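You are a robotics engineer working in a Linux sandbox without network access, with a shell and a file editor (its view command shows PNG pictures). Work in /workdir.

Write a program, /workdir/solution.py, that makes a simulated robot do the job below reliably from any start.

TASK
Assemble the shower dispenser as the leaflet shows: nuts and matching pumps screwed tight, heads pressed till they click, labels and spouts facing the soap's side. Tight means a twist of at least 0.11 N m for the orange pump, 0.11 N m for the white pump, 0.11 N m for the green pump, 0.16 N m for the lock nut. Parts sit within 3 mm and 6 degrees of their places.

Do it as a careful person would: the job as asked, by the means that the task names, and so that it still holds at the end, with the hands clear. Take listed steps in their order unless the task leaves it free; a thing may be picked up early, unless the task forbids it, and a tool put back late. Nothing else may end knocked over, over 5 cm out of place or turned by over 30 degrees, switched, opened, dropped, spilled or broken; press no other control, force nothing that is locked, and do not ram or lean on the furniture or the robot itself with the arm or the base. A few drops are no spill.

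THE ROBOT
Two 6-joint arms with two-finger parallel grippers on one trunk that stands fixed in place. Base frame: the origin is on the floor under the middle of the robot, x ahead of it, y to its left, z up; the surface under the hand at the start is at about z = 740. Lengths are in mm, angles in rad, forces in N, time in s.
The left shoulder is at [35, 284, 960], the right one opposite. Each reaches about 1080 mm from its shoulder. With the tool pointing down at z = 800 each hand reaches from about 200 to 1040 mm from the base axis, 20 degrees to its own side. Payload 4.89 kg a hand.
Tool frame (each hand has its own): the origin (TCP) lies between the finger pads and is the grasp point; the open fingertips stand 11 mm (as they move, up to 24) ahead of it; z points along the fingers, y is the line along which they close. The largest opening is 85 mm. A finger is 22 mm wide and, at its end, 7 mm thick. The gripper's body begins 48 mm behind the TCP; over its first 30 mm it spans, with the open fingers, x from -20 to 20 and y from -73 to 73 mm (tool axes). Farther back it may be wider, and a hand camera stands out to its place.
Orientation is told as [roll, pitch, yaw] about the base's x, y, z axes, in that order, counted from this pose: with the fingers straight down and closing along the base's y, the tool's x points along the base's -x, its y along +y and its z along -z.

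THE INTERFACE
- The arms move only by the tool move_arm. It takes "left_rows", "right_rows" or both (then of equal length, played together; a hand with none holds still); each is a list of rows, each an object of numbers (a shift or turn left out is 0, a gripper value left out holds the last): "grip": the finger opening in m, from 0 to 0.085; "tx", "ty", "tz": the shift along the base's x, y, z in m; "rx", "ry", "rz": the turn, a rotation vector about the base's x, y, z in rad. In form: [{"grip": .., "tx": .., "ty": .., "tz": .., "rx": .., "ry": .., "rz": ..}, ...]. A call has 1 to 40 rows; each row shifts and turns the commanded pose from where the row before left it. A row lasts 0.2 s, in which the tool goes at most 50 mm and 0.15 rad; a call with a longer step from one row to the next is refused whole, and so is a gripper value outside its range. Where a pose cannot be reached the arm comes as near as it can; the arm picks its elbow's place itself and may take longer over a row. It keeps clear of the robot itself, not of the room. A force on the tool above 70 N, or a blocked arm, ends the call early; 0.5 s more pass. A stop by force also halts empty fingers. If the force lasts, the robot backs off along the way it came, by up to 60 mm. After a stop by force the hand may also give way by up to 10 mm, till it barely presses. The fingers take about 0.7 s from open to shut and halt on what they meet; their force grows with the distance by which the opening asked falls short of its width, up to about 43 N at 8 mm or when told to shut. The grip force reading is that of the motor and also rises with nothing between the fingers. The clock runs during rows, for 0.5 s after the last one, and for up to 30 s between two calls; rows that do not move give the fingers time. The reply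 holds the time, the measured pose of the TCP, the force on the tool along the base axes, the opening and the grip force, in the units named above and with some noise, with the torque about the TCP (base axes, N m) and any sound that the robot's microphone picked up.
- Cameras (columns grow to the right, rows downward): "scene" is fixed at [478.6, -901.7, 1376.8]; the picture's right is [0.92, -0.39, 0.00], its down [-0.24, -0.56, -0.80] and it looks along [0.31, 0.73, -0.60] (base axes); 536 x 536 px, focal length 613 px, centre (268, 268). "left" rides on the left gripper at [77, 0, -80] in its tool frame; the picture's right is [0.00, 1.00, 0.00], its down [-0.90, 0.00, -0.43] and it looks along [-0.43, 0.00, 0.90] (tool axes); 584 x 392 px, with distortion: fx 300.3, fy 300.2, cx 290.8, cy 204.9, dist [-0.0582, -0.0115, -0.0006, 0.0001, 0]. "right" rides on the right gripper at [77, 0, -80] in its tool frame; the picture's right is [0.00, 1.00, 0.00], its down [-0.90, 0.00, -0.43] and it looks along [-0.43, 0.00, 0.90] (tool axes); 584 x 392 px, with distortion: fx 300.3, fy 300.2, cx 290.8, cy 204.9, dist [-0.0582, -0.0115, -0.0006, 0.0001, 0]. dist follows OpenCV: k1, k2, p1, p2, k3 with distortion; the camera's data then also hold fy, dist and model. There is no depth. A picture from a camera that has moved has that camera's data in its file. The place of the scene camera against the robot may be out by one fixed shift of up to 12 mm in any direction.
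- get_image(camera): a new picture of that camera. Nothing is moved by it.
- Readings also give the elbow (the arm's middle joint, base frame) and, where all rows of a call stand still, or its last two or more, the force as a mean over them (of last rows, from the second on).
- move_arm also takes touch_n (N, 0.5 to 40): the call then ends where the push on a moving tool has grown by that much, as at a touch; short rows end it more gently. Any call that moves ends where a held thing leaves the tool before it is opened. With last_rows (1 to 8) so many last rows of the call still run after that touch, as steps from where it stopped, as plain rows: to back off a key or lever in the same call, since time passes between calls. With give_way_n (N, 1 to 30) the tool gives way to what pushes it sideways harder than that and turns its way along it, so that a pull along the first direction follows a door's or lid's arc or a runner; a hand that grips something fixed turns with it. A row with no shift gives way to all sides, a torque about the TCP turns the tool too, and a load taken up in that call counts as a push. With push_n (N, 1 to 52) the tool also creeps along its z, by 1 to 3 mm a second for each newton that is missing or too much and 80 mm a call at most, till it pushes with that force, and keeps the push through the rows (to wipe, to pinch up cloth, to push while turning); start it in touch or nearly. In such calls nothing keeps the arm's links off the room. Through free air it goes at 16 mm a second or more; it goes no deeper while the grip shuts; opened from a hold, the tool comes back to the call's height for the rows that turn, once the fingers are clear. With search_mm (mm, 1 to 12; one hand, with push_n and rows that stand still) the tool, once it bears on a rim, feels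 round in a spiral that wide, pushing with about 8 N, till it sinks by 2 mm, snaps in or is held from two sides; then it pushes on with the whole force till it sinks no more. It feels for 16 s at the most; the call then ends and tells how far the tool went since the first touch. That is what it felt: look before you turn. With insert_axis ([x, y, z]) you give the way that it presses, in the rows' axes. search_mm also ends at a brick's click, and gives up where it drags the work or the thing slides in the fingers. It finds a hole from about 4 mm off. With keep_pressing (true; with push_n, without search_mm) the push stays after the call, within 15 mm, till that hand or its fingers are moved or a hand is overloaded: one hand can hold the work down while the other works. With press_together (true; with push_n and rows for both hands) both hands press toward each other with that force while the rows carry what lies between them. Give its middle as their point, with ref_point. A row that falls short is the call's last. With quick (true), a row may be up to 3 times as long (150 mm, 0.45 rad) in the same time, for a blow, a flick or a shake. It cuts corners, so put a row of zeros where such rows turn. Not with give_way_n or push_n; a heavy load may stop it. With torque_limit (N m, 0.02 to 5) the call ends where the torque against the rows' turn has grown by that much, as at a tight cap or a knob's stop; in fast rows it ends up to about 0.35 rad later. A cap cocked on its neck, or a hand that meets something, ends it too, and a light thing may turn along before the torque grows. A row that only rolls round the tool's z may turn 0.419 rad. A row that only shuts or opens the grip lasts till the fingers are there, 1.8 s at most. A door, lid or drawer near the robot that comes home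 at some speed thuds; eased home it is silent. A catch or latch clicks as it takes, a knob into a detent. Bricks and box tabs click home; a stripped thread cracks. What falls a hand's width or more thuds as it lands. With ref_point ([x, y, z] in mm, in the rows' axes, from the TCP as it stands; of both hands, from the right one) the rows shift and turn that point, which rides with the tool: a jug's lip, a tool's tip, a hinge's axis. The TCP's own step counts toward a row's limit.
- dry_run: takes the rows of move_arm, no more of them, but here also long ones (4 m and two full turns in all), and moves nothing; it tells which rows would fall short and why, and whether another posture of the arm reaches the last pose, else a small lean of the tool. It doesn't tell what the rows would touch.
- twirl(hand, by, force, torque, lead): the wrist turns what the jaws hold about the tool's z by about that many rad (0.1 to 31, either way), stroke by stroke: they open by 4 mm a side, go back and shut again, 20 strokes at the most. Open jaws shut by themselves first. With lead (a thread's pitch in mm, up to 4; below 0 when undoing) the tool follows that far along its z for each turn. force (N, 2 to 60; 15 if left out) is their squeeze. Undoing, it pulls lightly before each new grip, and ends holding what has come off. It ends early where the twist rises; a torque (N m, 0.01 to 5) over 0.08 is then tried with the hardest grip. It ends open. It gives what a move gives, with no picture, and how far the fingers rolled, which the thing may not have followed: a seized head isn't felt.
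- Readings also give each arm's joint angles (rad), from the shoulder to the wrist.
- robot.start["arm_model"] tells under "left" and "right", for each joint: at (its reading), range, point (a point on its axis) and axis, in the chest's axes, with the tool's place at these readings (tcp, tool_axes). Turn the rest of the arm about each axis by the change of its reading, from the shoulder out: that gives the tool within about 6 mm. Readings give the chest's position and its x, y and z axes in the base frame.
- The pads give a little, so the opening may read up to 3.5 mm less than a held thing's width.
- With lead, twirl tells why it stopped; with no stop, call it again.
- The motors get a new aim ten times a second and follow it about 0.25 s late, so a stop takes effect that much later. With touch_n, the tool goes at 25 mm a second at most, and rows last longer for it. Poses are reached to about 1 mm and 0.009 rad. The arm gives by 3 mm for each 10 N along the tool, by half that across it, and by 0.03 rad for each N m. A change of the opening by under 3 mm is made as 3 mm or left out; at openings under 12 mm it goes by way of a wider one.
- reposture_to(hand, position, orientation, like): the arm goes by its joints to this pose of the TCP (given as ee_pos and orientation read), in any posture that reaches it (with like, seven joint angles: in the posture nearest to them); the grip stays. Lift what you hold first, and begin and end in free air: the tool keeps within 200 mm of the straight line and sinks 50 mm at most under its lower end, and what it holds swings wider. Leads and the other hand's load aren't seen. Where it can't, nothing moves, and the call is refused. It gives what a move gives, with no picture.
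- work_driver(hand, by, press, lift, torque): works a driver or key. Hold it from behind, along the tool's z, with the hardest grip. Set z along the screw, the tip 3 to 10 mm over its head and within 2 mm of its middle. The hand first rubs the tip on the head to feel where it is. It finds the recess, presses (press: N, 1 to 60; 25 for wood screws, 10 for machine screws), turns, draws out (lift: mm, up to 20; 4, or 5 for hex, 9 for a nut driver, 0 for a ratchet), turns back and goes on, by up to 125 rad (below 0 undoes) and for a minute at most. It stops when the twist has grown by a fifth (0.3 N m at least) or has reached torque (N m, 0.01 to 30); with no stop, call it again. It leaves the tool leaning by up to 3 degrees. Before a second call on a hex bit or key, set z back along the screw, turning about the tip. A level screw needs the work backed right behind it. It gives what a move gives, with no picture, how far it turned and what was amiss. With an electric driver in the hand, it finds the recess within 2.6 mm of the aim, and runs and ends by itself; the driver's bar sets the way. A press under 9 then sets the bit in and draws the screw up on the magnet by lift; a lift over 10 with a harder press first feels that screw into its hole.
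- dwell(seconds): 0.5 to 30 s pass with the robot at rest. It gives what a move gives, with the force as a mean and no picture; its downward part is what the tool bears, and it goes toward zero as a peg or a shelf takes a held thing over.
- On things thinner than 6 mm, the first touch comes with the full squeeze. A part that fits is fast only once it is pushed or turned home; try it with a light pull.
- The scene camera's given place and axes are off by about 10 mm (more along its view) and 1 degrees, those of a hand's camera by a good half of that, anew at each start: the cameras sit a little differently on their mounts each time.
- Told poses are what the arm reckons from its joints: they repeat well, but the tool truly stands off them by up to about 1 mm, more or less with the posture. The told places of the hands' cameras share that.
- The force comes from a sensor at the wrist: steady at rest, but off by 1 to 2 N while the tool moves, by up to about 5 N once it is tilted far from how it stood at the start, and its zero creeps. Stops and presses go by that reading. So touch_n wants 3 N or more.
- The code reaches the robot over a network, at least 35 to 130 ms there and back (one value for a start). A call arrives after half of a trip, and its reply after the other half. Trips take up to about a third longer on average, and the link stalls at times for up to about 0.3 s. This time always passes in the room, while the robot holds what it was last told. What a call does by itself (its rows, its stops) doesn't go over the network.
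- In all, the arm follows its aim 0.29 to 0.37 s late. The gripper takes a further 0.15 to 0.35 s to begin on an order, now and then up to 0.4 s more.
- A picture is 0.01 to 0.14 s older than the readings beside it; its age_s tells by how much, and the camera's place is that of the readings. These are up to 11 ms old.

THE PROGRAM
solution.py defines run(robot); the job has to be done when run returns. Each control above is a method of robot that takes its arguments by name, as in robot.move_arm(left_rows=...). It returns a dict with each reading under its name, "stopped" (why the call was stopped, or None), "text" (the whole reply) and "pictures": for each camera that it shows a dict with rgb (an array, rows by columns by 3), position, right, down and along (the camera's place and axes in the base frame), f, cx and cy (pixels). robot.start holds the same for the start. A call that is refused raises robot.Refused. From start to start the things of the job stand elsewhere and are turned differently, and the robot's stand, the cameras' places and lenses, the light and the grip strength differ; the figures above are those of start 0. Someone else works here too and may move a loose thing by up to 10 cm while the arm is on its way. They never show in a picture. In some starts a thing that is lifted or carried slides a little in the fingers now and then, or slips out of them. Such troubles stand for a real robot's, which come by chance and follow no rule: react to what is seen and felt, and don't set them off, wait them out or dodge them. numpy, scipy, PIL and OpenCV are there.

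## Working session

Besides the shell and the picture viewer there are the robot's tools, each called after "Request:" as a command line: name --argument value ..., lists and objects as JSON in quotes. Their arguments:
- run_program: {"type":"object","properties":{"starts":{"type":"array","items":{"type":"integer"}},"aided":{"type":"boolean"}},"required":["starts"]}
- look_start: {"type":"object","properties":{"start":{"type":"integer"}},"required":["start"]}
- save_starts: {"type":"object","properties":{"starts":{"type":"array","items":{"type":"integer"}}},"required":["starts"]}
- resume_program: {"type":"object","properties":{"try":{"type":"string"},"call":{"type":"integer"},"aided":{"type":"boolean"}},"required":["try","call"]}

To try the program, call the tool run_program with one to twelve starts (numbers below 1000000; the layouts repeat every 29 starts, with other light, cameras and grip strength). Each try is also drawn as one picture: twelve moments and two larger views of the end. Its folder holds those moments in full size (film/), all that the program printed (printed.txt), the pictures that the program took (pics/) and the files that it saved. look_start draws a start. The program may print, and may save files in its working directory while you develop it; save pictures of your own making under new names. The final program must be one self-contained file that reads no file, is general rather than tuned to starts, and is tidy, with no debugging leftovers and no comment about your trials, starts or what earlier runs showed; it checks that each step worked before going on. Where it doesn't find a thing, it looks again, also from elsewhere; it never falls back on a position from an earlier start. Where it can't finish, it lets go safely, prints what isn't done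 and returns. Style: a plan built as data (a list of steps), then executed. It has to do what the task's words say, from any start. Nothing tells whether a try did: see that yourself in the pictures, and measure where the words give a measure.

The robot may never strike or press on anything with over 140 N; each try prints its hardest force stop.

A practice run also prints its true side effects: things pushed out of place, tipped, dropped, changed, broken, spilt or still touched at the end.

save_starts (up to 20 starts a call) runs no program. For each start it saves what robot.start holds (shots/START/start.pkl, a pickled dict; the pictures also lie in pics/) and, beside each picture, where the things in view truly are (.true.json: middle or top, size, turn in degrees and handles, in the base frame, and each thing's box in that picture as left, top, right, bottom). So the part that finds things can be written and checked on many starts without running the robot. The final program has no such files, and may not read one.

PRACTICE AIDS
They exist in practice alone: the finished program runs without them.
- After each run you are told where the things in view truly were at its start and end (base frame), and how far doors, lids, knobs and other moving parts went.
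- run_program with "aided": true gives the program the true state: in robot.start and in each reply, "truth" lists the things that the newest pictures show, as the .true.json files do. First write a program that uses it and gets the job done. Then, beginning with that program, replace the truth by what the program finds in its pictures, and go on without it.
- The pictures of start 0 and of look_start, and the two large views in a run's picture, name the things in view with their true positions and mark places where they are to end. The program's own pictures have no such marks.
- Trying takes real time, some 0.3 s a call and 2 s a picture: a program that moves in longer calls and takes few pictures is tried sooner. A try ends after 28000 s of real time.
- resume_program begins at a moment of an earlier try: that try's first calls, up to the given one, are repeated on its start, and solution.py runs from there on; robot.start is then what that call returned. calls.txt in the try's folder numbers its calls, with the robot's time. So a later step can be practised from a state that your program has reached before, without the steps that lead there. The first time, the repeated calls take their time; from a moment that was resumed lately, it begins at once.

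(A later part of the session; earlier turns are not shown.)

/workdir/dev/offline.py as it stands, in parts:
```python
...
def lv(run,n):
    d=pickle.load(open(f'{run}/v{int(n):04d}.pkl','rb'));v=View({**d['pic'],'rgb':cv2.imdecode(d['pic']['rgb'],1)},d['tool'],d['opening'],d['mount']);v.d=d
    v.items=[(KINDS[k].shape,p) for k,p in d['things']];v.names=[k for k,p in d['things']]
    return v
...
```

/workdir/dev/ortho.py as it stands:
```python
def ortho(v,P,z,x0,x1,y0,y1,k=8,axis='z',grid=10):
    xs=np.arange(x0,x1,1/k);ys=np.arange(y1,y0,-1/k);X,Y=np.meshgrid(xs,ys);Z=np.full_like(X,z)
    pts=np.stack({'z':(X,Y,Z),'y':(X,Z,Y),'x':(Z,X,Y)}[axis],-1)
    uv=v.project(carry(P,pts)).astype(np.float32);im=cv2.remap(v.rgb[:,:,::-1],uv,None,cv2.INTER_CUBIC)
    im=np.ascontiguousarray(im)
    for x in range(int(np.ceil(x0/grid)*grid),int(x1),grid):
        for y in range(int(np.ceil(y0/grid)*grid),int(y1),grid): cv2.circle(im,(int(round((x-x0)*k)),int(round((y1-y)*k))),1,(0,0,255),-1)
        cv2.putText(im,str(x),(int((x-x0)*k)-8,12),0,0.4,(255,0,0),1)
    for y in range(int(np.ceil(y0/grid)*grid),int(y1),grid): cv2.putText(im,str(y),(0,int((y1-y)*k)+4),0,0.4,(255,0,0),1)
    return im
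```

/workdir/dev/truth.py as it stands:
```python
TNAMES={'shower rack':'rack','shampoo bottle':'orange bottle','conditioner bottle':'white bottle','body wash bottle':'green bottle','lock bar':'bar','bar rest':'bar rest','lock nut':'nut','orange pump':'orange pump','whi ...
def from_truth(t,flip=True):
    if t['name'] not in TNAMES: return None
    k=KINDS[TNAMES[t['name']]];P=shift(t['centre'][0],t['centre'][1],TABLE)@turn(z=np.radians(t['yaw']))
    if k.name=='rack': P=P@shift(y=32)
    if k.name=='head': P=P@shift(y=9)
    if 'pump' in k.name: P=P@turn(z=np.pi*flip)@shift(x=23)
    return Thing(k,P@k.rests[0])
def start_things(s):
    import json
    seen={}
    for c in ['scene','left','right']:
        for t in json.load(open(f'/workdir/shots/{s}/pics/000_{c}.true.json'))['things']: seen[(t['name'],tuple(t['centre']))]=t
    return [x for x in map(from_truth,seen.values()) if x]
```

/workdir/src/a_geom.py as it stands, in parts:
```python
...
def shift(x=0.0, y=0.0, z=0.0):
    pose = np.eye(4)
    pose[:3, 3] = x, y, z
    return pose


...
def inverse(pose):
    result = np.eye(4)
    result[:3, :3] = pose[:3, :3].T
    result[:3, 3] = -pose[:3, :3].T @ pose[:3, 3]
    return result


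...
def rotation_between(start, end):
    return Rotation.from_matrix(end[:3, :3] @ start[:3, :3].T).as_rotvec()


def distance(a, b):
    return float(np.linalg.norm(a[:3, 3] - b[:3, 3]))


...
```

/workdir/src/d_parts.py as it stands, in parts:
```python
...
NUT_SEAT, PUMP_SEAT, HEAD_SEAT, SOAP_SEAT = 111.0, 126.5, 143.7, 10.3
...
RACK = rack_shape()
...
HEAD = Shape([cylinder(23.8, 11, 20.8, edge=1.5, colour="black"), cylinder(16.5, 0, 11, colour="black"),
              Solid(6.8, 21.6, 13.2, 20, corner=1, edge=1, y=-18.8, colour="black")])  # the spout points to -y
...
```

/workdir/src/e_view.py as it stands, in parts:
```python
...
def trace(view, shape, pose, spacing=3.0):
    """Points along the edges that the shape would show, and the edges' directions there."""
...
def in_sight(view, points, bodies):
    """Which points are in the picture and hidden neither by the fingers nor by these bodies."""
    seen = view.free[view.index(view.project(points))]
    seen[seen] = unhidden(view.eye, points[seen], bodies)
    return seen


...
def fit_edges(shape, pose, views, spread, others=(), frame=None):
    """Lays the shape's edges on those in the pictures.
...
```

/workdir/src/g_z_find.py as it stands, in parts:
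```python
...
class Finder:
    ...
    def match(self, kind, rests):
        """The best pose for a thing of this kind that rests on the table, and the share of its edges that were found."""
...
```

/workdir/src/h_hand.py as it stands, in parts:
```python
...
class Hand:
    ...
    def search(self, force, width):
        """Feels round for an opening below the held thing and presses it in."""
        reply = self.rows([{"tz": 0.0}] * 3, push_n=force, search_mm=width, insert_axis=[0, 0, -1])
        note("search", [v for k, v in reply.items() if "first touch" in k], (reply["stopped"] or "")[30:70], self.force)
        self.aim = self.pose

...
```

```bash
cd /workdir; cat src/i_plan.py src/d_parts.py; cat dev/log.py
```

```text
# ---------------------------------------------------------------- choosing paths and grasps

STANDOFF = 65.0  # from how far the fingers go straight at a thing
RISE = 25.0  # how far a thing is lifted straight up
SNAG = 20.0  # the added cost of a grasp like one with which the hand has met something


def route(world, hand, goal, opening=0.0, room=-1.0):
    """The lowest clear path to the goal: out, up, across and down. None if there is none, or too little room there."""
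    start, arm, load = hand.aim, hand.arm, hand.load

    def carried(poses):
        return carry_spheres(np.array(poses) @ load.hold, load.thing.kind.shape.spheres)

    def gaps(poses):
        spheres, fine = hand.spheres(poses, max(opening, hand.opening))
        if load:
            spheres = np.concatenate([spheres, carried(poses)], 1)
        return np.where(fine, np.minimum(world.gaps(spheres), heights(spheres)), -np.inf)

    def hooks(poses):
        """Whether a point of the load would pass through a thin wall."""
        close = [start] + [step for pair in zip([start] + poses, poses) for step in line(*pair, 2.5)]
        each = world.gaps(carried(close)[..., None, :])
        return (each < each[0].clip(max=0) - 1).any()

    def climb(pose, level):
        return [arm.within_reach(step) for step in line(pose, shift(z=max(level - pose[2, 3], 0)) @ pose, 15)]

    ends = gaps([arm.within_reach(start), goal])
    if ends[1] < room:
        return None
    if len(line(start, goal, 10)) == 1:
        return [goal]
    least_up, least_down = np.minimum(ends - 1, 3)
    sideways = [turn(z=angle)[:3, 0] * far for far in (50, 25, 75) for angle in np.radians(range(0, 360, 30))]
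    for aside in [np.zeros(3), -50 * start[:3, 2], *sideways]:
        out = line(start, shift(*aside) @ start, 10) if aside.any() else [arm.within_reach(start)]
        for rise in (0, 30, 60, 90, 120, 160, 200, 260):
            level = min(start[2, 3], goal[2, 3]) + rise
            up, down = out + climb(out[-1], level), [goal] + climb(goal, level)
            if gaps(up).min() <= least_up or load and hooks(up):
                break
            across = arm.sweep(up[-1], down[-1])
            if gaps(up[-1:] + across).min() > 18 and gaps(down).min() > least_down:
                return up + up[-1:] + across + down[::-1]
    return None


def tool_pose(x, y, z, yaw=0.0, pitch=0.0):
    return shift(x, y, z) @ turn(z=yaw) @ turn(y=pitch) @ DOWN


def vantages(world, point, outward):
    """Poses of the tool from which its camera sees the point on a face that looks this way, the best first."""
    found = []
    for away, yaw, pitch in itertools.product((210, 290), np.radians(range(0, 360, 30)), (-0.3, 0, 0.3, 0.6)):
        camera = tool_pose(*point, yaw, pitch) @ shift(*-away * unit([-0.35, 0, 0.94]))
        facing = unit(camera[:3, 3] - point) @ outward
        if facing > 0.3 and unhidden(camera[:3, 3], np.array([point]), world.bodies())[0]:
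            found.append((away / 500 + abs(facing - 0.65), camera @ shift(*-CAMERA)))
    return [pose for _, pose in sorted(found, key=lambda pair: pair[0])]


@dataclass(eq=False)
class Way:
    """Which hand takes a thing how, and to which pose."""
    hand: Hand
    grasp: Grasp
    goal: np.ndarray


def possible(costs):
    return bool(np.isfinite(costs).any())


def cheapest(hands, thing, costs, poses):
    """The way that costs least, or None."""
    pose, hand, grasp = np.unravel_index(costs.argmin(), costs.shape)
    return Way(hands[hand], thing.kind.grasps[grasp], poses[pose]) if possible(costs) else None


def tilts_of(poses):
    return np.arccos(np.clip(-poses[..., 2, 2], -1, 1))


def alike(kind, pose):
    return np.array([pose @ turn(z=2 * np.pi * step / kind.turns) for step in range(kind.turns)])


def grasp_costs(world, hands, thing, poses, rise, least_room, most_tilt, wanted=True):
    """What it costs to hold the thing, by pose, hand and grasp; infinite where it can't be done.

    The hand needs room to come straight at the thing, to close or open, and to rise with it.
    """
    grasps = thing.kind.grasps
    tools = np.array(poses)[:, None] @ np.array([grasp.pose for grasp in grasps])
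    widths = np.array([grasp.width for grasp in grasps])
    costs = np.full((len(poses), len(hands), len(grasps)), np.inf)
    wanted = np.broadcast_to(wanted, costs.shape)
    for (number, hand), sample in itertools.product(enumerate(hands), {g.width: g for g in grasps}.values()):
        chosen = wanted[:, number] & (widths == sample.width) & (tilts_of(tools) < most_tilt)
        chosen &= abs(tools[..., 2, 1]) < 0.6
        room = np.full(chosen.shape, np.inf)
        stations = [(shift(z=up) @ tools, sample.width) for up in (0, rise, rise / 2)]
        stations += [(tools @ shift(z=-back), sample.wide) for back in np.linspace(0, STANDOFF, 4)]
        for station, opening in stations:
            if chosen.any():
                spheres, fine = hand.spheres(station[chosen], opening)
                fine &= heights(spheres) > 1.2
                gaps = np.full(len(fine), -1.0)
                gaps[fine] = world.gaps(spheres[fine], thing)
                room[chosen] = np.minimum(room[chosen], gaps)
                chosen &= room > least_room
        roll = hand.arm.joints(tools[chosen])[0][:, 5]
        costs[:, number][chosen] = tilts_of(tools[chosen]) ** 2 + 0.01 * roll ** 2 + 2 / (0.5 + room[chosen])
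    for number, hand in enumerate(hands):
        for snag in hand.snags:
            apart = np.linalg.norm((tools - snag)[..., :3, 2:], axis=-2)
            costs[:, number] += SNAG * (apart < (0.15, 150)).all(-1)
    return costs + [grasp.cost for grasp in grasps]


def taking_costs(world, hands, thing):
    """The costs of taking the thing from where it lies. Nothing may lie over it."""
    lifted = np.array([shift(z=up) @ thing.pose for up in np.linspace(0, RISE, 6)])
    gaps = world.gaps(carry_spheres(lifted, thing.kind.shape.spheres), thing)
    free = thing.seat is not None or gaps.min() > min(gaps[0] - 2.5, 3)
    return grasp_costs(world, hands, thing, [thing.pose], RISE, 0.3, 1.1, free)


def seating_costs(world, hands, thing, seat):
    """The costs of setting the thing on each of the poses that are as good as this seat."""
    kind = thing.kind
    poses = shift(z=kind.perch + kind.drop) @ alike(kind, seat)
    return grasp_costs(world, hands, thing, poses, kind.entry, 0.3, kind.lean, [grasp.seats for grasp in kind.grasps])


def upright_way(world, hands, thing):
    """The best way to hold a mounted thing along its axis."""
    poses = alike(thing.kind, thing.pose)
    return cheapest(hands, thing, grasp_costs(world, hands, thing, poses, 0, 0.3, 0.02), poses)


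def free_spots(world, hands, thing):
    """Places on the table with room round them, those first that both hands reach with ease."""
    hull = ConvexHull(world.table)
    axes = [np.arange(low, high, 20) for low, high in zip(hull.min_bound, hull.max_bound)]
    spots = np.stack(np.meshgrid(*axes), -1).reshape(-1, 2)
    spots = spots[(spots @ hull.equations[:, :2].T + hull.equations[:, 2]).max(1) < -25]
    radius = thing.kind.shape.high[1] + 20
    room = world.gaps(np.array([[(x, y, TABLE + z, radius) for z in (10, 60)] for x, y in spots]), thing)
    reach = np.max([np.linalg.norm(spots - hand.arm.base[:2], axis=1) for hand in hands], 0)
    chosen = []
    for spot in spots[room > 0][np.argsort((reach - 4 * room)[room > 0])]:
        if all(np.linalg.norm(spot - other) > 35 for other in chosen):
            chosen.append(spot)
    return chosen[:30]


def resting_poses(world, hands, thing, rest):
    """For each free place, the poses in which the thing can lie so there. The bar's first rest is on its stand."""
    kind, stands = thing.kind, world.named("bar rest")
    if kind.name == "bar" and rest is kind.rests[0]:
        places = [alike(kind, stand.pose @ rest) for stand in stands
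                  if thing.pose is None or distance(thing.pose, stand.pose @ rest) > 10]
    else:
        turned = np.array([turn(z=np.radians(yaw)) @ rest @ turn(z=np.radians(roll))
                           for yaw in range(0, 360, 30) for roll in (QUARTERS if kind.labelled and rest[2, 3] else (0,))])
        places, stands = [shift(*spot, TABLE) @ turned for spot in free_spots(world, hands, thing)], []
    places = (poses[world.gaps(carry_spheres(poses, kind.shape.spheres), thing, *stands) > (4 if stands else 15)]
              for poses in places)
    return (poses for poses in places if len(poses))


def stopover(world, hands, thing, taking, onward=None):
    """A way to a free place from which the thing can be taken on.

    `taking` and `onward` are the costs of each hand and grasp before and after the stopover.
    What can't be stood up at once is laid down so that it can be stood up from there.
    """
    onward = np.zeros(taking.shape) if onward is None else onward
    for rest in thing.kind.rests if possible(taking) else ():
        for poses in resting_poses(world, hands, thing, rest):
            halting = grasp_costs(world, hands, thing, poses, RISE, 4, 1.1, np.isfinite(taking) | np.isfinite(onward))
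            way = cheapest(hands, thing, taking + halting + (halting + onward).min((1, 2), keepdims=True), poses)
            if way:
                return way
        onward = np.array([0 if tilts_of(grasp.pose) < 0.8 else np.inf for grasp in thing.kind.grasps])
    return None


def fewest(things, enough):
    """The first smallest set of up to two of these things that is enough, or None."""
    sets = (group for size in range(3) for group in itertools.combinations(things, size))
    return next((list(group) for group in sets if enough(group)), None)


def hinderers(world, thing, point, costs):
    """The loose things round the point that have to go for the costs to be finite; None if that won't help."""
    near = sorted((other for other in world.loose() if other is not thing and np.linalg.norm(other.middle - point) < 200),
                  key=lambda other: np.linalg.norm(other.middle - point))
    if not possible(costs(world.changed(without=near))):
        return None
    return fewest(near, lambda group: possible(costs(world.changed(without=group))))


# The rack's frame: x along the pockets, the tray toward -y, the origin on the table under the middle pocket.
PITCH, POST, FLOOR, TRAY = 72.0, 126.0, 6.0, -66.0
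SHOULDER, BOTTLE_TOP, STUD_TOP, BAR_THICKNESS = 100.0, 126.0, 125.3, 5.0
NUT_SEAT, PUMP_SEAT, HEAD_SEAT, SOAP_SEAT = 111.0, 126.5, 143.7, 10.3
COLLAR = 14.2  # the radius of a pump's collar


def rack_shape():
    solids = [Solid(280, 66, 0, 5.5, y=2.4, colour="steel", traced=False),
              Solid(99.7, 69, 0, 5.5, y=-65.1, colour="steel", traced=False),
              Solid(280, 1.8, 5.5, 65.6, y=34.7, traced=False)]
    rim = [(140, 33.8), (140, -30.6), (49.8, -30.6), (49.8, -99.6), (0, -99.6)]
    lip = [(12, 28.1), (38.5, 28.1), (38.5, -28.1), (12, -28.1), (12, -31.1), (41.5, -31.1), (41.5, 31.1), (12, 31.1)]
    curves = [outline(280, 1.8, 0, 65.6, y=34.7), outline(200.4, 56.4, 0, 21.1)]
    for side in (-1, 1):
        solids += [cylinder(11.5, 5.5, 106.5, x=side * POST), cylinder(5.8, 106.5, STUD_TOP, x=side * POST),
                   Solid(200.4, 3, 5.5, 21.1, y=side * 26.7, traced=False),
                   Solid(3, 62.2, 5.5, 12.1, x=side * 40, y=TRAY, traced=False)]
        curves += [np.array([(side * 140, 33.8, 65.6)] + [(side * x, y, 5.5) for x, y in rim]),
                   np.array([(side * x, TRAY + y, 12.1) for x, y in lip + lip[:1]]),
                   outline(15.6, 50.4, 0, 21.1, side * PITCH / 2)]
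    for x in (-PITCH, 0, PITCH):
        curves.append(outline(50.4, 50.4, 0, 21.1, x))
        solids += [Solid(3, 50.4, 5.5, 21.1, x=x + side * 26.7, traced=False) for side in (-1, 1)]
    return Shape(solids, curves)


def bottle_shape(colour):
    """The label is on the face toward -y."""
    return Shape([Solid(47.2, 47.2, 0, SHOULDER, corner=4.5, edge=3, colour=colour + " black"),
                  cylinder(22, SHOULDER, BOTTLE_TOP)], [ring(16.5, BOTTLE_TOP), ring(22, BOTTLE_TOP)])


def pump_shape(colour):
    """The origin is the middle of the collar, the stem points along z."""
    return Shape([cylinder(2 * COLLAR, -8.9, 8.9, edge=1, colour=colour), cylinder(13.6, 8.9, 17, colour=colour),
                  cylinder(7.5, 17, 25.7, edge=1.5, colour=colour), cylinder(10, -25, -8.9, colour="white"),
                  cylinder(5, -71, -25, colour="white")])


RACK = rack_shape()
BAR = Shape([Solid(279.5, 39.6, 0, BAR_THICKNESS, corner=8, colour="black")],
            [ring(25.3, BAR_THICKNESS, x) for x in (-PITCH, 0, PITCH)]
            + [ring(7.8, BAR_THICKNESS, x) for x in (-POST, POST)])
BAR_REST = Shape([Solid(85, 14, 0, 12)] + [Solid(11, 60, 0, 12, x=x) for x in (-37, 37)])
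NUT = Shape([cylinder(23.5, 0, 14, colour="steel", traced=False)], [ring(22.8, 14), ring(6, 14)])
HEAD = Shape([cylinder(23.8, 11, 20.8, edge=1.5, colour="black"), cylinder(16.5, 0, 11, colour="black"),
              Solid(6.8, 21.6, 13.2, 20, corner=1, edge=1, y=-18.8, colour="black")])  # the spout points to -y
DISH = Shape([Solid(74.2, 53.6, 3, 16, corner=8, colour="teal"), Solid(70, 50, 0, 3, corner=6, traced=False)],
             [outline(69, 48.5, 5.5, 16)])
SOAP = Shape([Solid(60.8, 39.2, 0, 21.5, corner=5.8, edge=4, colour="pink")])
HOLDER = Shape([Solid(189.5, 46.5, 69, 74, corner=6), Solid(189.5, 69.5, 0, 6.5, corner=2, blends=True)]
               + [Solid(7.5, 46.5, 6.5, 69, x=x) for x in (-90, 90)]
               + [cylinder(16, 72, 73.5, x=x, colour="creased", traced=False) for x in (-60, 0, 60)],
               [ring(14, 74, x) for x in (-60, 0, 60)])

# What nuts, pumps and heads go onto, each in the frame of the part when it is home.
STUD = Shape([cylinder(5.8, 0.5, 14.3)], [ring(5.8, 14.3)])
NECK = Shape([cylinder(22, -15, 5.5)], [ring(16.5, 5.5), ring(22, 5.5)])
STEM = Shape([cylinder(2 * COLLAR, -26.1, -8.3, edge=1), cylinder(13.6, -8.3, -0.2), cylinder(7.5, -0.2, 8.5, edge=1.5)])

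import pickle,time,os
np.set_printoptions(suppress=True,linewidth=200,precision=2,legacy='1.25')
RESUME=None
_S={'n':0}
def note(*w): print(f"[{_S['n']} {_S['job'].hands[0].link.readings['time_s']:.0f}s]",*w,flush=True)
_call=Link.call
def call(self,control,**a):
    _S['n']+=1
    r=_call(self,control,**a)
    if control not in('move_arm','get_image') or r.get('heard') or (r.get('stopped') and 'touch_n' not in a):
        h=a.get('hand') or [k for k in a if k.endswith('_rows')][0][:-5]
        note(control,{k:v for k,v in a.items() if not k.endswith('_rows')},'->',r[h+'_ee_pos'],r[h+'_orientation'],r[h+'_gripper_width'],{k:r[k] for k in ('heard','fingers rolled','strokes','stopped') if r.get(k)})
    if control=='get_image': self.pic=r['pictures'][a['camera']]
    return r
Link.call=call
_look=Hand.look
def look(self):
    v=_look(self);p=dict(self.link.pic);p['rgb']=cv2.imencode('.png',p['rgb'])[1]
    th=[(t.kind.name,t.pose) for t in _S['job'].world.placed()]+([(self.load.thing.kind.name,self.pose@self.load.hold)] if self.load else [])
    pickle.dump(dict(pic=p,tool=self.pose,opening=self.opening,mount=self.mount,hand=self.name,things=th),open(f"v{_S['n']:04d}.pkl",'wb'))
    return v
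Hand.look=look
_init=Lookout.__init__
def init(self,robot):
    global PLAN_FROM
    _S['job']=self
    if RESUME:
        st=pickle.load(open(RESUME,'rb'));robot.start.setdefault('arm_model',st['model']);_S['n']=st['n']
    _init(self,robot)
    if RESUME:
        self.world=World([Thing(KINDS[n],p,s) for n,p,s in st['things']],st['table'],st['wall'],st['side']);self.tours=st['tours'];_S['skip']=st['done']
        for h,m in zip(self.hands,st['mounts']): h.mount=m
        real=self.survey
        def once(): self.survey=real
        self.survey=once
Lookout.__init__=init
_attempt=Job.attempt
def attempt(self,action,*a):
    _S['done']=_S.get('done',0)+1
    if _S['done']<=_S.get('skip',0): return
    W=self.world
    pickle.dump(dict(things=[(t.kind.name,t.pose,t.seat) for t in W.things],mounts=[h.mount for h in self.hands],wall=W.wall,side=W.side,table=W.table,tours=self.tours,n=_S['n'],done=_S['done']-1,model=self.hands[0].link.readings['arm_model']),open(f"s{_S['n']:04d}.pkl",'wb'))
    note('=====',action.__name__,*a)
    return _attempt(self,action,*a)
Job.attempt=attempt
_run=run
def run(robot):
    import contextlib,sys
    class T:
        def write(s,x):
            f.write(x);f.flush()
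            if x.startswith(('Mishap','Giving','Not ','Done')): out.write(f"[{_S['n']}] {x}\n")
        def flush(s): pass
    out=sys.stdout;f=open('log.txt','w');t0=time.time()
    with contextlib.redirect_stdout(T()): _run(robot)
    print(f"calls {_S['n']}, real {time.time()-t0:.0f}s, cpu {time.process_time():.0f}s")
```

```bash
cd /workdir; cat dev/x30.py; cat dev/offline.py; cat dev/ed.py; ls runs | tail -30; cat dev/soaptest.py
```

```text
exec(open('/workdir/dev/offline.py').read())
# 6-dof fit of the seated heads over all later views
for run in sorted(glob.glob('/workdir/runs/03[34]_*')):
    log=open(run+'/log.txt').read().splitlines()
    ns=[int(l[1:].split()[0]) for l in log if '===== lay lay the dish' in l]
    if not ns: continue
    files=[int(f[-8:-4]) for f in sorted(glob.glob(run+'/v*.pkl'))]
    vs=[lv(run,n) for n in files if n>=ns[0]-3][:40]
    last=vs[-1];out=[]
    rack=[p for k,p in last.d['things'] if k=='rack'][0]
    for i,(k,p) in enumerate(last.d['things']):
        if k!='head': continue
        others=[it for j,it in enumerate(last.items) if j!=i]
        use=[v for v in vs if in_sight(v,trace(v,HEAD,p)[0],others).sum()>30]
        use=sorted(use,key=lambda v:np.linalg.norm(v.eye-p[:3,3]))[:6]
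        q,sh=fit_edges(HEAD,p,use,(2,2,2,.1,.1,.1),others)
        r=inverse(rack)@q
        out.append(f"x{r[0,3]:6.1f} y{r[1,3]:4.1f} z{r[2,3]-HEAD_SEAT:4.1f} rot{np.degrees(rotation_between(np.eye(4),r)).round(1)} {sh:.2f} n{len(use)}")
    print(run[-3:],' | '.join(sorted(out)))
exec(open('/workdir/dev/common.py').read());exec(src(*'abcdefghijklm'))
exec(open('/workdir/dev/ortho.py').read());exec(open('/workdir/dev/truth.py').read())
np.set_printoptions(suppress=True,linewidth=170,precision=2)
class Rb:
    def __init__(s,n=0): s.start=pickle.load(open(f'/workdir/shots/{n}/start.pkl','rb'))
def survey_data(run):
    d=pickle.load(open(run+'/data.pkl','rb'));V=[]
    cache=run+'/mounts.pkl';M=pickle.load(open(cache,'rb')) if os.path.exists(cache) else {}
    for h in HANDS:
        ss=[s for s in d['store'] if s['hand']==h]
        vs=[View({**s['pic'],'rgb':cv2.imdecode(s['pic']['rgb'],1)},s['tool'],s['opening'],np.eye(4)) for s in ss]
        if h not in M: M[h]=calibrate(vs)
        for v in vs: v.remount(M[h]);v.hand=h
        w=table_colour(vs)
        for v in vs: v.wood=w
        V+=vs
    pickle.dump(M,open(cache,'wb'))
    T=d['things'];return V,list(T.values() if isinstance(T,dict) else T)
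def saved_world(run):
    st=pickle.load(open(run+'/world.pkl','rb'))
    W=World([Thing(KINDS[k],p,s) for k,p,s in st['things']],st['table'],st['wall'])
    b=W.named('bar')[0];W.things.append(Thing(KINDS['bar rest'],shift(*b.pose[:2,3],TABLE)@turn(z=yaw_of(b.pose))))
    return W
def R(x): return glob.glob(f'/workdir/runs/{x}*')[0]
def lv(run,n):
    d=pickle.load(open(f'{run}/v{int(n):04d}.pkl','rb'));v=View({**d['pic'],'rgb':cv2.imdecode(d['pic']['rgb'],1)},d['tool'],d['opening'],d['mount']);v.d=d
    v.items=[(KINDS[k].shape,p) for k,p in d['things']];v.names=[k for k,p in d['things']]
    return v
def state(run,n):
    st=pickle.load(open(f'{R(run)}/s{n:04d}.pkl','rb'));rb=Rb();rb.start['arm_model']=st['model'];J=Job(rb)
    J.world=World([Thing(KINDS[k],p,s) for k,p,s in st['things']],st['table'],st['wall'],st['side']);return J
def sub(f,a,b):
    f='/workdir/src/'+f.removesuffix('.py')+'.py';s=open(f).read(); assert s.count(a)==1,(f,a,s.count(a)); open(f,'w').write(s.replace(a,b))
def cut(f,a,z,b):
    """replace from marker a up to (not including) marker z"""
    f='/workdir/src/'+f.removesuffix('.py')+'.py';s=open(f).read(); assert s.count(a)==1,(f,a,s.count(a)); i=s.index(a);j=s.index(z,i+1) if z else len(s); open(f,'w').write(s[:i]+b+s[j:])
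032_start338
032_start339
032_start340
032_start341
032_start342
032_start343
033_start203
033_start204
033_start205
033_start206
033_start207
033_start208
033_start209
033_start210
033_start211
033_start212
033_start213
033_start214
034_start215
034_start216
034_start217
034_start218
034_start219
034_start220
034_start221
034_start222
034_start223
034_start224
034_start225
034_start226

# practice only: dish and soap against a phantom dispenser
def run(robot):
    import contextlib,sys
    out=sys.stdout;f=open('log.txt','w')
    with contextlib.redirect_stdout(f):
        J=Job(robot);W=J.world;J.survey()
        ph=[Thing(KINDS[s.part],W.rack.pose@s.seat,s.seat) for s in PLAN[:-2] if s.action!='draw']
        W.things+=ph
        def top():
            hand=min(J.hands,key=lambda h:h.pose[2,3]);W.things[:]=[t for t in W.things if t not in ph]
            p=carry(W.rack.pose,(0,TRAY,0));goals=[]
            for yaw in (0,.6,-.6,np.pi):
                T=shift(*p[:2],TABLE+175)@turn(z=yaw)@turn(y=-0.35)@DOWN@shift(*-CAMERA);goals.append(T)
                T=shift(*p[:2],TABLE+175)@turn(z=yaw)@turn(y=0.35)@DOWN@shift(*-CAMERA);goals.append(T)
            goals.sort(key=lambda T:(T[:3,:3]@[-0.43,0,0.9])[2])
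            if J.visit(hand,goals,OPEN):
                v=hand.look();d=W.named('dish')[0];s=W.named('soap')[0];L=(1.5,1.5,0,0,0,.01)
                r=fit_edges(RACK,W.rack.pose,[v],L,W.bodies(W.rack))[0];o=[]
                for t in (d,s):
                    if t.seat is None: continue
                    z=FLOOR if t is d else SOAP_SEAT;g=t.pose.copy();g[2,3]=TABLE+z
                    q,sh=fit_edges(t.kind.shape,g,[v],(2,2,0,0,0,.04),W.bodies(t));q=inverse(r)@q
                    o+=[t.kind.name,(q[:2,3]-(0,TRAY)).round(1),round(np.degrees(wrap(2*yaw_of(q))/2),1),'seen',(t.seat[:2,3]-(0,TRAY)).round(1)]
                print('TOP',_S['n'],*o,'rack',(inverse(r)@W.rack.pose)[:2,3].round(1),flush=True);print('TOP',*o,file=out)
                hand.move(line(hand.aim,shift(z=200)@hand.aim)) if hand.arm.joints(shift(z=200)@hand.aim)[1][0] else J.park(hand)
            W.things+=ph
            for t in ph: t.pose=W.rack.pose@t.seat
        try:
            PLAN[-1].play=9
            _attempt(J,J.lay,PLAN[-2]);top()
            for k in range(3):
                _attempt(J,J.lay,PLAN[-1]);top()
                if k<2: s=W.named('soap')[0];J.set_aside(s,J.free(s))
        except Failed as e: print('FAILED',e,file=out)
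        J.leave()
```

```bash
cd /workdir; cat src/e_view.py; grep -n "=====\|push\|inspect head" runs/034_start215/log.txt | tail -45
```

```text
# ---------------------------------------------------------------- pictures

EDGE_WEIGHT = 0.3  # neighbouring edge points err alike, so each counts for less than one


def fingertip(opening):
    """How far the fingertips stand ahead of the TCP at this opening."""
    return np.sqrt(57.5 ** 2 - (opening / 2 - 5.5) ** 2) - 33.0


def finger_hulls(opening):
    """Convex pieces of both fingers in the tool frame."""
    inner, tip = opening / 2, fingertip(opening)
    pieces = [[(11, inner, tip), (11, inner + 7, tip), (11, inner, tip - 38), (11, inner + 7, tip - 38)],
              [(8, inner + 7, tip - 3), (8, inner + 14, tip - 14), (8, inner + 7, tip - 40), (8, inner + 18, tip - 40)],
              [(20, inner + 2, tip - 40), (20, inner + 18, tip - 35), (20, 76, -46), (20, 76, -80), (20, 10, -80)]]
    return [np.array([(sx * x, sy * y, z) for x, y, z in piece for sx in (1, -1)])
            for piece in pieces for sy in (1, -1)]


class View:
    """A picture from a hand camera. `mount` corrects the camera's told place on the hand."""

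    def __init__(self, picture, tool, opening, mount):
        self.rgb = picture["rgb"]
        self.smooth = cv2.GaussianBlur(self.rgb.astype(np.float32), (0, 0), 0.7)
        self.size = np.array(self.rgb.shape[1::-1])
        self.focal = np.array([picture["f"], picture.get("fy", picture["f"])])
        self.centre = np.array([picture["cx"], picture["cy"]]) - 0.5
        self.lens = np.array(picture.get("dist", np.zeros(5)), float)
        self.told = shift(*picture["position"])
        axes = np.stack([picture[axis] for axis in ("right", "down", "along")], 1)
        self.told[:3, :3] = Rotation.from_matrix(axes).as_matrix()
        self.tool, self.opening = tool, opening
        self.wood = None  # the table's colour in this camera
        self.remount(mount)

    def remount(self, mount):
        self.pose = self.told @ mount
        self.eye = self.pose[:3, 3]
        fingers = np.zeros(self.rgb.shape[:2], np.uint8)
        for hull in finger_hulls(self.opening):
            dense = (hull[:, None] + (hull[None] - hull[:, None]) * np.linspace(0, 1, 9)[:, None, None, None])
            pixels = self.project(carry(self.tool, dense.reshape(-1, 3)))
            cv2.fillConvexPoly(fingers, cv2.convexHull(pixels.round().astype(np.int32)), 1)
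        self.free = cv2.dilate(fingers, np.ones((7, 7), np.uint8)) == 0
        self.free[[0, 1, -2, -1]] = self.free[:, [0, 1, -2, -1]] = False

    def cover(self, solids, pose):
        """The pixels that these solids take up, with a margin."""
        covered = np.zeros(self.free.shape, np.uint8)
        for solid in solids:
            cv2.fillConvexPoly(covered, cv2.convexHull(self.project(carry(pose, solid.points)).round().astype(np.int32)), 1)
        return cv2.dilate(covered, np.ones((5, 5), np.uint8)) > 0

    def project(self, points, pose=None):
        pose = self.pose if pose is None else pose
        local = (points - pose[:3, 3]) @ pose[:3, :3]
        flat = local[..., :2] / np.maximum(local[..., 2:], 1.0)
        x, y = np.moveaxis(flat / np.maximum(np.linalg.norm(flat, axis=-1, keepdims=True) / 1.6, 1), -1, 0)
        k1, k2, p1, p2, k3 = self.lens
        square = x * x + y * y
        gain = 1 + square * (k1 + square * (k2 + square * k3))
        bent = np.stack([x * gain + 2 * p1 * x * y + p2 * (square + 2 * x * x),
                         y * gain + 2 * p2 * x * y + p1 * (square + 2 * y * y)], -1)
        return bent * self.focal + self.centre

    def rays(self, pixels):
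        """Directions through these pixels in the camera's frame."""
        bent = ((np.asarray(pixels, float) - self.centre) / self.focal).reshape(-1, 1, 2)
        flat = cv2.undistortPoints(bent, np.eye(3), self.lens).reshape(-1, 2)
        return np.c_[flat, np.ones(len(flat))]

    def index(self, pixels):
        """Rows and columns of these pixels; those outside fall on the border, which is never free."""
        whole = np.clip(pixels.round().astype(int), 0, self.size - 1)
        return whole[..., 1], whole[..., 0]

    def contrast(self, pixels, normals, offsets, image=None):
        """How sharply the colour changes along each normal, at these offsets from each pixel."""
        image = self.smooth if image is None else image
        along = pixels[:, None] + normals[:, None] * offsets[None, :, None]
        tangents = normals[:, None, ::-1] * (1, -1)
        change = 0
        for side, sign in itertools.product((-1, 0, 1), (-1, 1)):
            at = (along + side * tangents + sign * 0.7 * normals[:, None]).astype(np.float32)
            change = change + sign * cv2.remap(image, at, None, cv2.INTER_CUBIC, borderMode=cv2.BORDER_REPLICATE)
        return np.linalg.norm(change, axis=-1) / 4.2


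def trace(view, shape, pose, spacing=3.0):
    """Points along the edges that the shape would show, and the edges' directions there."""
    curves = [carry(pose, curve) for curve in shape.curves]
    for solid in shape.solids:
        if solid.traced:
            points = carry(pose, solid.points)
            local = (points - view.eye) @ view.pose[:3, :3]
            flat = local[:, :2] / np.maximum(local[:, 2:], 1.0)
            order = cv2.convexHull(flat.astype(np.float32), returnPoints=False).ravel()
            curves.append(points[np.r_[order, order[0]]])
    points, directions = [], []
    for curve in curves:
        steps = np.diff(curve, axis=0)
        rays = unit(curve - view.eye)
        run = np.r_[0, np.cumsum(np.linalg.norm(np.diff(rays, axis=0), axis=1) * view.focal[0] + 1e-9)]
        stations = np.arange(spacing / 2, run[-1], spacing)
        piece = np.searchsorted(run, stations) - 1
        points.append(curve[piece] + steps[piece] * ((stations - run[piece]) / np.diff(run)[piece])[:, None])
        directions.append(unit(steps[piece]))
    return np.vstack(points), np.vstack(directions)


def unhidden(eye, points, bodies):
    """Which points none of these (shape, pose) pairs hides from the eye."""
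    seen = np.ones(len(points), bool)
    for shape, pose in bodies:
        back = inverse(pose)
        local_eye, local = carry(back, eye), carry(back, points)
        for solid in shape.solids:
            seen[seen] = ~solid.hides(local_eye, local[seen])
    return seen


def in_sight(view, points, bodies):
    """Which points are in the picture and hidden neither by the fingers nor by these bodies."""
    seen = view.free[view.index(view.project(points))]
    seen[seen] = unhidden(view.eye, points[seen], bodies)
    return seen


def normals_of(view, points, directions):
    tangents = unit(view.project(points + 0.2 * directions) - view.project(points - 0.2 * directions))
    return tangents[:, ::-1] * (1, -1)


def edges_apart(view, shape, pose, other):
    """How far apart, across the line of sight, the shape's edges show at these two poses."""
    points, directions = trace(view, shape, pose)
    across = ((carry(other @ inverse(pose), points) - points) * unit(np.cross(points - view.eye, directions))).sum(1)
    seen = in_sight(view, points, [(shape, pose)])
    return float(np.sqrt(across[seen] @ across[seen] / max(seen.sum(), 1)))


def peaks_of(contrast, offsets):
    """Places and weights of the local maxima in each row; the weight is 0 elsewhere."""
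    before, here, after = contrast[:, :-2], contrast[:, 1:-1], contrast[:, 2:]
    peak = (here >= before) & (here > after) & (here > 3.0)
    bend = np.minimum(before - 2 * here + after, -1e-6)
    places = offsets[1:-1] + np.clip((before - after) / (2 * bend), -0.5, 0.5) * (offsets[1] - offsets[0])
    return places, peak * here / (here + 12.0)


def best_step(slope, places, weights, offsets, so_far, search):
    """The change of pose that brings most edge points onto peaks, and the share of points that it brings there.

    `slope` tells by how many pixels each point moves for each part of the change.
    """
    rows, starts = np.arange(len(slope)), np.zeros((1, slope.shape[1]))

    def pulls(step, width):
        return weights * np.exp(-0.5 * ((places - (slope @ step)[:, None]) / width) ** 2)

    def refined(step):
        for width in (1.3, 1.0, 1.0, 0.8, 0.7, 0.7):
            pull = pulls(step, width)
            best = pull.argmax(1)
            weighted = slope * pull[rows, best][:, None] * EDGE_WEIGHT
            step = np.linalg.solve(weighted.T @ slope + np.eye(len(step)), weighted.T @ places[rows, best] - so_far)
        return step

    if search:
        profile = ndimage.gaussian_filter1d(ndimage.maximum_filter1d(weights, 3), 1.5, mode="constant")
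        tries = np.vstack([starts, np.random.default_rng(0).normal(size=(1500, slope.shape[1]))])
        some = rows[::len(rows) // 800 + 1]
        columns = ((tries @ slope[some].T - offsets[1]) * 2).round().astype(int).clip(0, profile.shape[1] - 1)
        starts = np.vstack([starts, tries[np.argsort(-profile[some, columns].sum(1))[:8]]])
    step = max(map(refined, starts),
               key=lambda step: EDGE_WEIGHT * pulls(step, 0.7).max(1).sum() - ((so_far + step) ** 2).sum() / 2)
    return step, float((pulls(step, 1.0) > 0.6 * weights.clip(0.3)).any(1).mean())


def fit_edges(shape, pose, views, spread, others=(), frame=None):
    """Lays the shape's edges on those in the pictures.

    `spread` tells how far the pose may be off: three shifts and three turns about the axes of `frame`
    (the base's at the shape's origin if left out). Returns the pose and the share of edges that were found.
    """
    spread = np.array(spread, float)
    loose = np.flatnonzero(spread)
    frame = shift(*pose[:3, 3]) if frame is None else frame
    total = np.zeros(len(loose))
    start, share = pose, 0.0

    def moved(amounts):
        full = np.zeros(6)
        full[loose] = amounts * spread[loose]
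        return frame @ shift(*full[:3]) @ turn(*full[3:]) @ inverse(frame)

    for reach, search in ((16, True), (4, False), (3, False)):
        offsets = np.arange(-reach, reach + 0.1, 0.5)
        slopes, contrasts = [], []
        for view in views:
            points, directions = trace(view, shape, pose)
            seen = in_sight(view, points, [(shape, pose), *others])
            if seen.sum() < 6:
                continue
            points, directions = points[seen], directions[seen]
            pixels, normals = view.project(points), normals_of(view, points, directions)
            slopes.append(np.stack([((view.project(carry(moved(0.01 * e), points)) - pixels) * normals).sum(1) * 100
                                    for e in np.eye(len(loose))], 1))
            contrasts.append(view.contrast(pixels, normals, offsets))
        if not slopes:
            return pose, 0.0
        step, share = best_step(np.vstack(slopes), *peaks_of(np.vstack(contrasts), offsets), offsets, total, search)
        total += step
        pose = moved(total) @ start
    return pose, share
54:[50 92s] ===== make_room
55:[50 92s] ===== lay lay the orange bottle at x = -72 mm of the rack
67:[71 166s] ===== lay lay the white bottle at x = 0 mm of the rack
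117:[168 377s] ===== lay lay the green bottle at x = 72 mm of the rack
128:[186 416s] ===== lay lay the bar at x = 0 mm of the rack
140:[206 451s] ===== draw draw the white bottle at x = 0 mm of the rack
142:[206 451s] ===== screw screw the nut at x = -126 mm of the rack
161:[229 647s] ===== screw screw the nut at x = 126 mm of the rack
180:[252 844s] ===== screw screw the orange pump at x = -72 mm of the rack
207:[301 1037s] ===== screw screw the white pump at x = 0 mm of the rack
228:[334 1201s] ===== screw screw the green pump at x = 72 mm of the rack
262:[422 1481s] ===== press press the head at x = -72 mm of the rack
273:[439 1523s] push 15 [804.4 -31.6 920.2] 0.8 [-0.3  0.  14.8] None
274:[440 1524s] push 25 [804.3 -31.4 918.5] 2.4 [-0.7  0.2 23.5] None
275:[441 1526s] push 35 [805.7 -32.  913.6] 7.4 [ 1.2 -0.7 28.8] None
277:[447 1536s] push 15 [803.7 -31.6 932.4] 1.1 [-2.4  0.3 14.9] None
278:[448 1537s] move_arm {'push_n': 25} -> [802.3, -31.8, 929.2] [0.009, -0.007, 3.105] 0.0 {'heard': 'snap'}
279:[448 1537s] push 25 [802.3 -31.8 929.2] 4.5 [-7.7  1.3 20.1] snap
281:[453 1549s] inspect head 2 [0.5  0.84 0.  ] [0. 0. 0.] 0.92
282:[453 1549s] ===== press press the head at x = 0 mm of the rack
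299:[485 1618s] push 15 [ 801.8 -103.5  919.3] 1.1 [-2.7  0.1 13.9] None
300:[486 1619s] push 25 [ 802.2 -103.6  917.8] 2.6 [-4.4  0.  24.5] None
301:[487 1620s] move_arm {'push_n': 35} -> [802.3, -104.0, 913.3] [0.012, -0.007, -0.523] 23.7 {'heard': 'snap'}
302:[487 1620s] push 35 [ 802.3 -104.   913.3] 7.1 [-6.4 -1.9 33.8] snap
304:[492 1628s] inspect head 2 [0.59 0.18 0.  ] [ 0.    0.   -0.02] 0.89
305:[492 1628s] ===== press press the head at x = 72 mm of the rack
322:[525 1705s] push 15 [ 798.6 -175.7  920. ] 0.8 [-3.7 -1.1 15. ] None
323:[526 1706s] push 25 [ 799.6 -175.2  918.1] 2.9 [-4.  -0.5 23.2] None
324:[527 1708s] move_arm {'push_n': 35} -> [799.7, -175.2, 912.9] [-0.007, -0.019, 0.45] 23.7 {'heard': 'snap'}
325:[527 1708s] push 35 [ 799.7 -175.2  912.9] 7.9 [-2.9 -1.3 31. ] snap
327:[532 1715s] inspect head 2 [0.27 1.58 0.  ] [ 0.    0.   -0.02] 0.82
328:[532 1715s] ===== lay lay the dish at x = 0 mm of the rack
340:[553 1762s] ===== lay lay the soap at x = 0 mm of the rack
```

```bash
cd /workdir; export OMP_NUM_THREADS=1 OPENBLAS_NUM_THREADS=1; cat > dev/x32.py <<'E'
exec(open('/workdir/dev/offline.py').read())
# head tilt as inspect would see it, against a fit over later views
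import re
for run in sorted(glob.glob('/workdir/runs/03[34]_*')):
    log=open(run+'/log.txt').read().splitlines()
    files=[int(f[-8:-4]) for f in sorted(glob.glob(run+'/v*.pkl'))]
    ns=[int(l[1:].split()[0]) for l in log if '===== lay lay the dish' in l]
    if not ns: continue
    later=[lv(run,n) for n in files if n>=ns[0]-3][:40]
    x=None;out=[]
    for l in log:
        m=re.search(r'press the head at x = (\S+)',l)
        if m: x=float(m[1])
        m=re.match(r'\[(\d+) .*inspect head (\d)',l)
        if not m: continue
        n=int(m[1]);vs=[lv(run,k) for k in [k for k in files if k<=n][-int(m[2]):]]
        last=vs[-1];rack=[p for k,p in last.d['things'] if k=='rack'][0]
        home=rack@shift(x,0,HEAD_SEAT)
        others=[it for it,k in zip(last.items,last.names) if not(k=='head' and distance(it[1],home)<12)]
        rack=fit_edges(RACK,rack,vs,(2,2,0,0,0,2/RACK.radii[2]),[o for o in others if o[0] is not RACK])[0];home=rack@shift(x,0,HEAD_SEAT)
        q,sh=fit_edges(HEAD,home,vs,(1.5,1.5,2.5,.06,.06,.16),others)
        r=inverse(rack)@q
        use=[v for v in later if in_sight(v,trace(v,HEAD,home)[0],others).sum()>30]
        use=sorted(use,key=lambda v:np.linalg.norm(v.eye-home[:3,3]))[:6]
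        q2,sh2=fit_edges(HEAD,home,use,(2,2,2,.1,.1,.1),[it for it,k in zip(later[-1].items,later[-1].names) if not(k=='head' and distance(it[1],home)<12)])
        out.append(f"x{x:4.0f} z{r[2,3]-HEAD_SEAT:4.1f} {np.degrees(rotation_between(np.eye(4),r)).round(1)} {sh:.2f} vs {np.degrees(rotation_between(np.eye(4),inverse(rack)@q2)).round(1)}")
    print(run[-3:],' | '.join(out))
E
python dev/x32.py
```

```text
203 x -72 z-0.5 [-1.1  0.2  0.3] 0.89 vs [-1.4  0.1  0.8] | x   0 z-0.6 [-0.5 -0.5  1.4] 0.92 vs [-1.   0.2  1.3] | x  72 z-0.4 [-1.  -0.5  1.1] 0.89 vs [ 0.1 -0.7  0.9]
204 x -72 z 0.0 [-0.4  0.1 -1.8] 0.85 vs [-0.7  0.4 -0.2] | x   0 z 0.4 [-3.6  0.6 -0.2] 0.76 vs [-6.6  0.2 -0.1] | x  72 z 0.6 [-1.8  0.6  1.5] 0.92 vs [-2.8  0.7  1.3]
205 x -72 z 0.2 [-2.1  0.8 -1.3] 0.86 vs [-3.   1.2 -0.8] | x   0 z 0.1 [-0.4 -0.3  0.1] 0.89 vs [-0.2  1.  -0.4] | x  72 z 1.0 [1.8 0.8 0.4] 0.94 vs [2.5 1.  0.4]
206 x -72 z-0.4 [-0.8  0.2 -2.1] 0.93 vs [-0.2 -0.3 -1.3] | x   0 z 0.2 [-4.8  0.3  0.9] 0.89 vs [-5.9  1.3  1. ] | x  72 z-1.2 [-0.6 -0.1 -1.6] 0.88 vs [-0.9  0.2 -1.3]
207 x -72 z-0.7 [-0.5  0.3  0. ] 0.89 vs [-0.9  0.3 -0.1] | x   0 z 0.4 [-1.3 -0.2 -1.2] 0.87 vs [-2.  -0.2 -0.7] | x  72 z 0.5 [-1.2 -0.4 -1.6] 0.94 vs [-2.3 -0.3 -1.3]
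208 x -72 z 0.3 [-1.8  1.7  0.4] 0.88 vs [-1.6  1.7 -0. ] | x   0 z-0.1 [-0.2  0.6 -0.6] 0.85 vs [ 0.2  0.1 -1.4] | x  72 z 0.1 [-0.4 -0.4  0.8] 0.90 vs [-0.4 -0.8 -0.3]
209 x -72 z-1.1 [-0.5 -0.1 -1.8] 0.89 vs [ 0.4  0.7 -1. ] | x   0 z-1.2 [-1.8 -0.2 -0.1] 0.86 vs [-1.2  0.1 -0.2] | x  72 z-1.5 [-0.9 -0.1 -0.1] 0.94 vs [-0.6 -0.   0. ]
210 x -72 z-0.2 [-0.4 -0.2 -0.7] 0.86 vs [-0.1 -0.1 -0.1] | x   0 z-0.1 [-0.   0.1 -0.4] 0.84 vs [-0.1 -0.2 -0.2] | x  72 z 0.1 [-1.   0.  -0.7] 0.88 vs [ 0.1  0.2 -0.5]
211 x -72 z-1.1 [-1.  -0.2  0. ] 0.90 vs [-0.7 -0.1  0.6] | x   0 z-0.1 [ 0.1  0.2 -1.1] 0.89 vs [-1. -0.  0.] | x  72 z-0.6 [ 0.1 -0.1 -1.6] 0.95 vs [-1.4  0.  -1.5]
212 x -72 z 0.2 [ 0.8 -0.4 -1.4] 0.93 vs [ 1.4 -0.6 -1.1] | x   0 z 0.5 [-1.2  0.6  1.2] 0.93 vs [-2.3  0.6  0.4] | x  72 z 0.1 [-0.2 -0.9 -1.3] 0.89 vs [-0.7 -0.5 -0.1]
213 x -72 z-0.5 [-0.1  0.7 -0.4] 0.88 vs [-1.1 -0.3  0.2] | x   0 z-0.5 [-0.4 -0.2 -0.5] 0.87 vs [-0.8  3.1 -2.1] | x  72 z-0.6 [-0.9 -0.3  0.7] 0.89 vs [ 0.1 -1.7  0.6]
214 x -72 z-0.9 [-0.6  0.1 -1.1] 0.87 vs [-0.5  0.1 -0.6] | x   0 z-0.3 [-0.8 -0.2 -0.6] 0.85 vs [ 0.4  3.1 -1. ] | x  72 z-1.0 [-0.6 -0.   0.2] 0.91 vs [-0.5  0.2 -0.3]
215 x -72 z-0.1 [-1.5  1.4  0.1] 0.91 vs [-1.1  0.2  0.1] | x   0 z-0.3 [-0.6 -0.8 -1. ] 0.86 vs [-1.5 -0.3 -0.4] | x  72 z-0.4 [-5.3 -1.2  0.7] 0.90 vs [-7.4 -1.2  1. ]
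216 x -72 z-0.4 [-0.1  0.2  0.1] 0.86 vs [-0.3 -0.1  0.4] | x   0 z-0.7 [-1.2 -0.3 -0.4] 0.83 vs [-0.8  0.3 -0.5] | x  72 z-0.8 [-0.9 -0.1 -0.1] 0.91 vs [-0.8 -0.4 -0.5]
217 x -72 z-0.4 [-0.4 -0.5  0.7] 0.90 vs [-0.8 -0.4  1.1] | x   0 z 0.1 [-0.2 -0.1 -1.8] 0.84 vs [-1.1 -0.4 -0.7] | x  72 z-0.3 [-0.8 -0.2 -2.4] 0.90 vs [-1.1  0.3 -2. ]
218 x -72 z-0.4 [-0.8 -0.5 -0. ] 0.90 vs [-0.6 -0.6  0.5] | x   0 z 0.2 [-0.1  0.4 -0.3] 0.88 vs [-1.  -0.7  0.6] | x  72 z 0.1 [ 0.1  0.5 -1.8] 0.89 vs [-1.   0.6 -1.5]
220 x -72 z-1.0 [-0.1 -0.3 -0.4] 0.88 vs [ 0.6  0.  -0.5] | x   0 z-1.4 [ 1.1 -1.   1.9] 0.88 vs [ 2.6 -2.4  0.9] | x  72 z-0.8 [-0.2 -0.4  0.5] 0.88 vs [ 0.7 -0.8  0.9]
221 x -72 z-0.3 [-0.4  0.3 -0.5] 0.91 vs [-0.5 -0.1 -0.4] | x   0 z-0.4 [-1.1 -0.5 -1.1] 0.89 vs [-1.4 -0.5 -0.2] | x  72 z 0.2 [-3.  -0.  -5.6] 0.83 vs [-0.4 -0.1  0.2] | x  72 z-0.8 [-1.1  0.2  0.6] 0.89 vs [-0.4 -0.1  0.3]
222 x -72 z 0.7 [-2.2  0.4 -1.8] 0.92 vs [-3. -0. -2.] | x   0 z 0.2 [-0.1  0.2 -0.5] 0.90 vs [-0.1 -1.   0.3] | x  72 z-0.1 [-0.6 -0.1 -2.2] 0.90 vs [-1.1  0.1 -1.7]
224 x -72 z-0.6 [-0.7  0.4 -0.3] 0.90 vs [-1.4 -0.1 -0.1] | x   0 z-0.6 [-0.4  0.4 -0.3] 0.87 vs [-0.1  2.3 -0.5] | x  72 z-0.3 [-0.6 -0.3  0.3] 0.92 vs [-0.7  0.9 -0.1]
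225 x -72 z-0.3 [-1.   0.3 -1. ] 0.89 vs [-0.2 -0.6 -0.9] | x   0 z-0.3 [-2.3  0.   1.3] 0.89 vs [-2.1  0.3  1. ] | x  72 z-0.5 [-0.8 -0.1  1.8] 0.88 vs [-0.5  0.3  1.7]
226 x -72 z-0.6 [-1.   0.4 -1.7] 0.89 vs [-0.2 -0.4 -2.1] | x   0 z-0.5 [-0.6 -0.3  0.7] 0.93 vs [-0.1  1.5 -0.3] | x  72 z-0.4 [-1.3 -0.4  0.5] 0.89 vs [-0.1 -0.5 -0.1]
```

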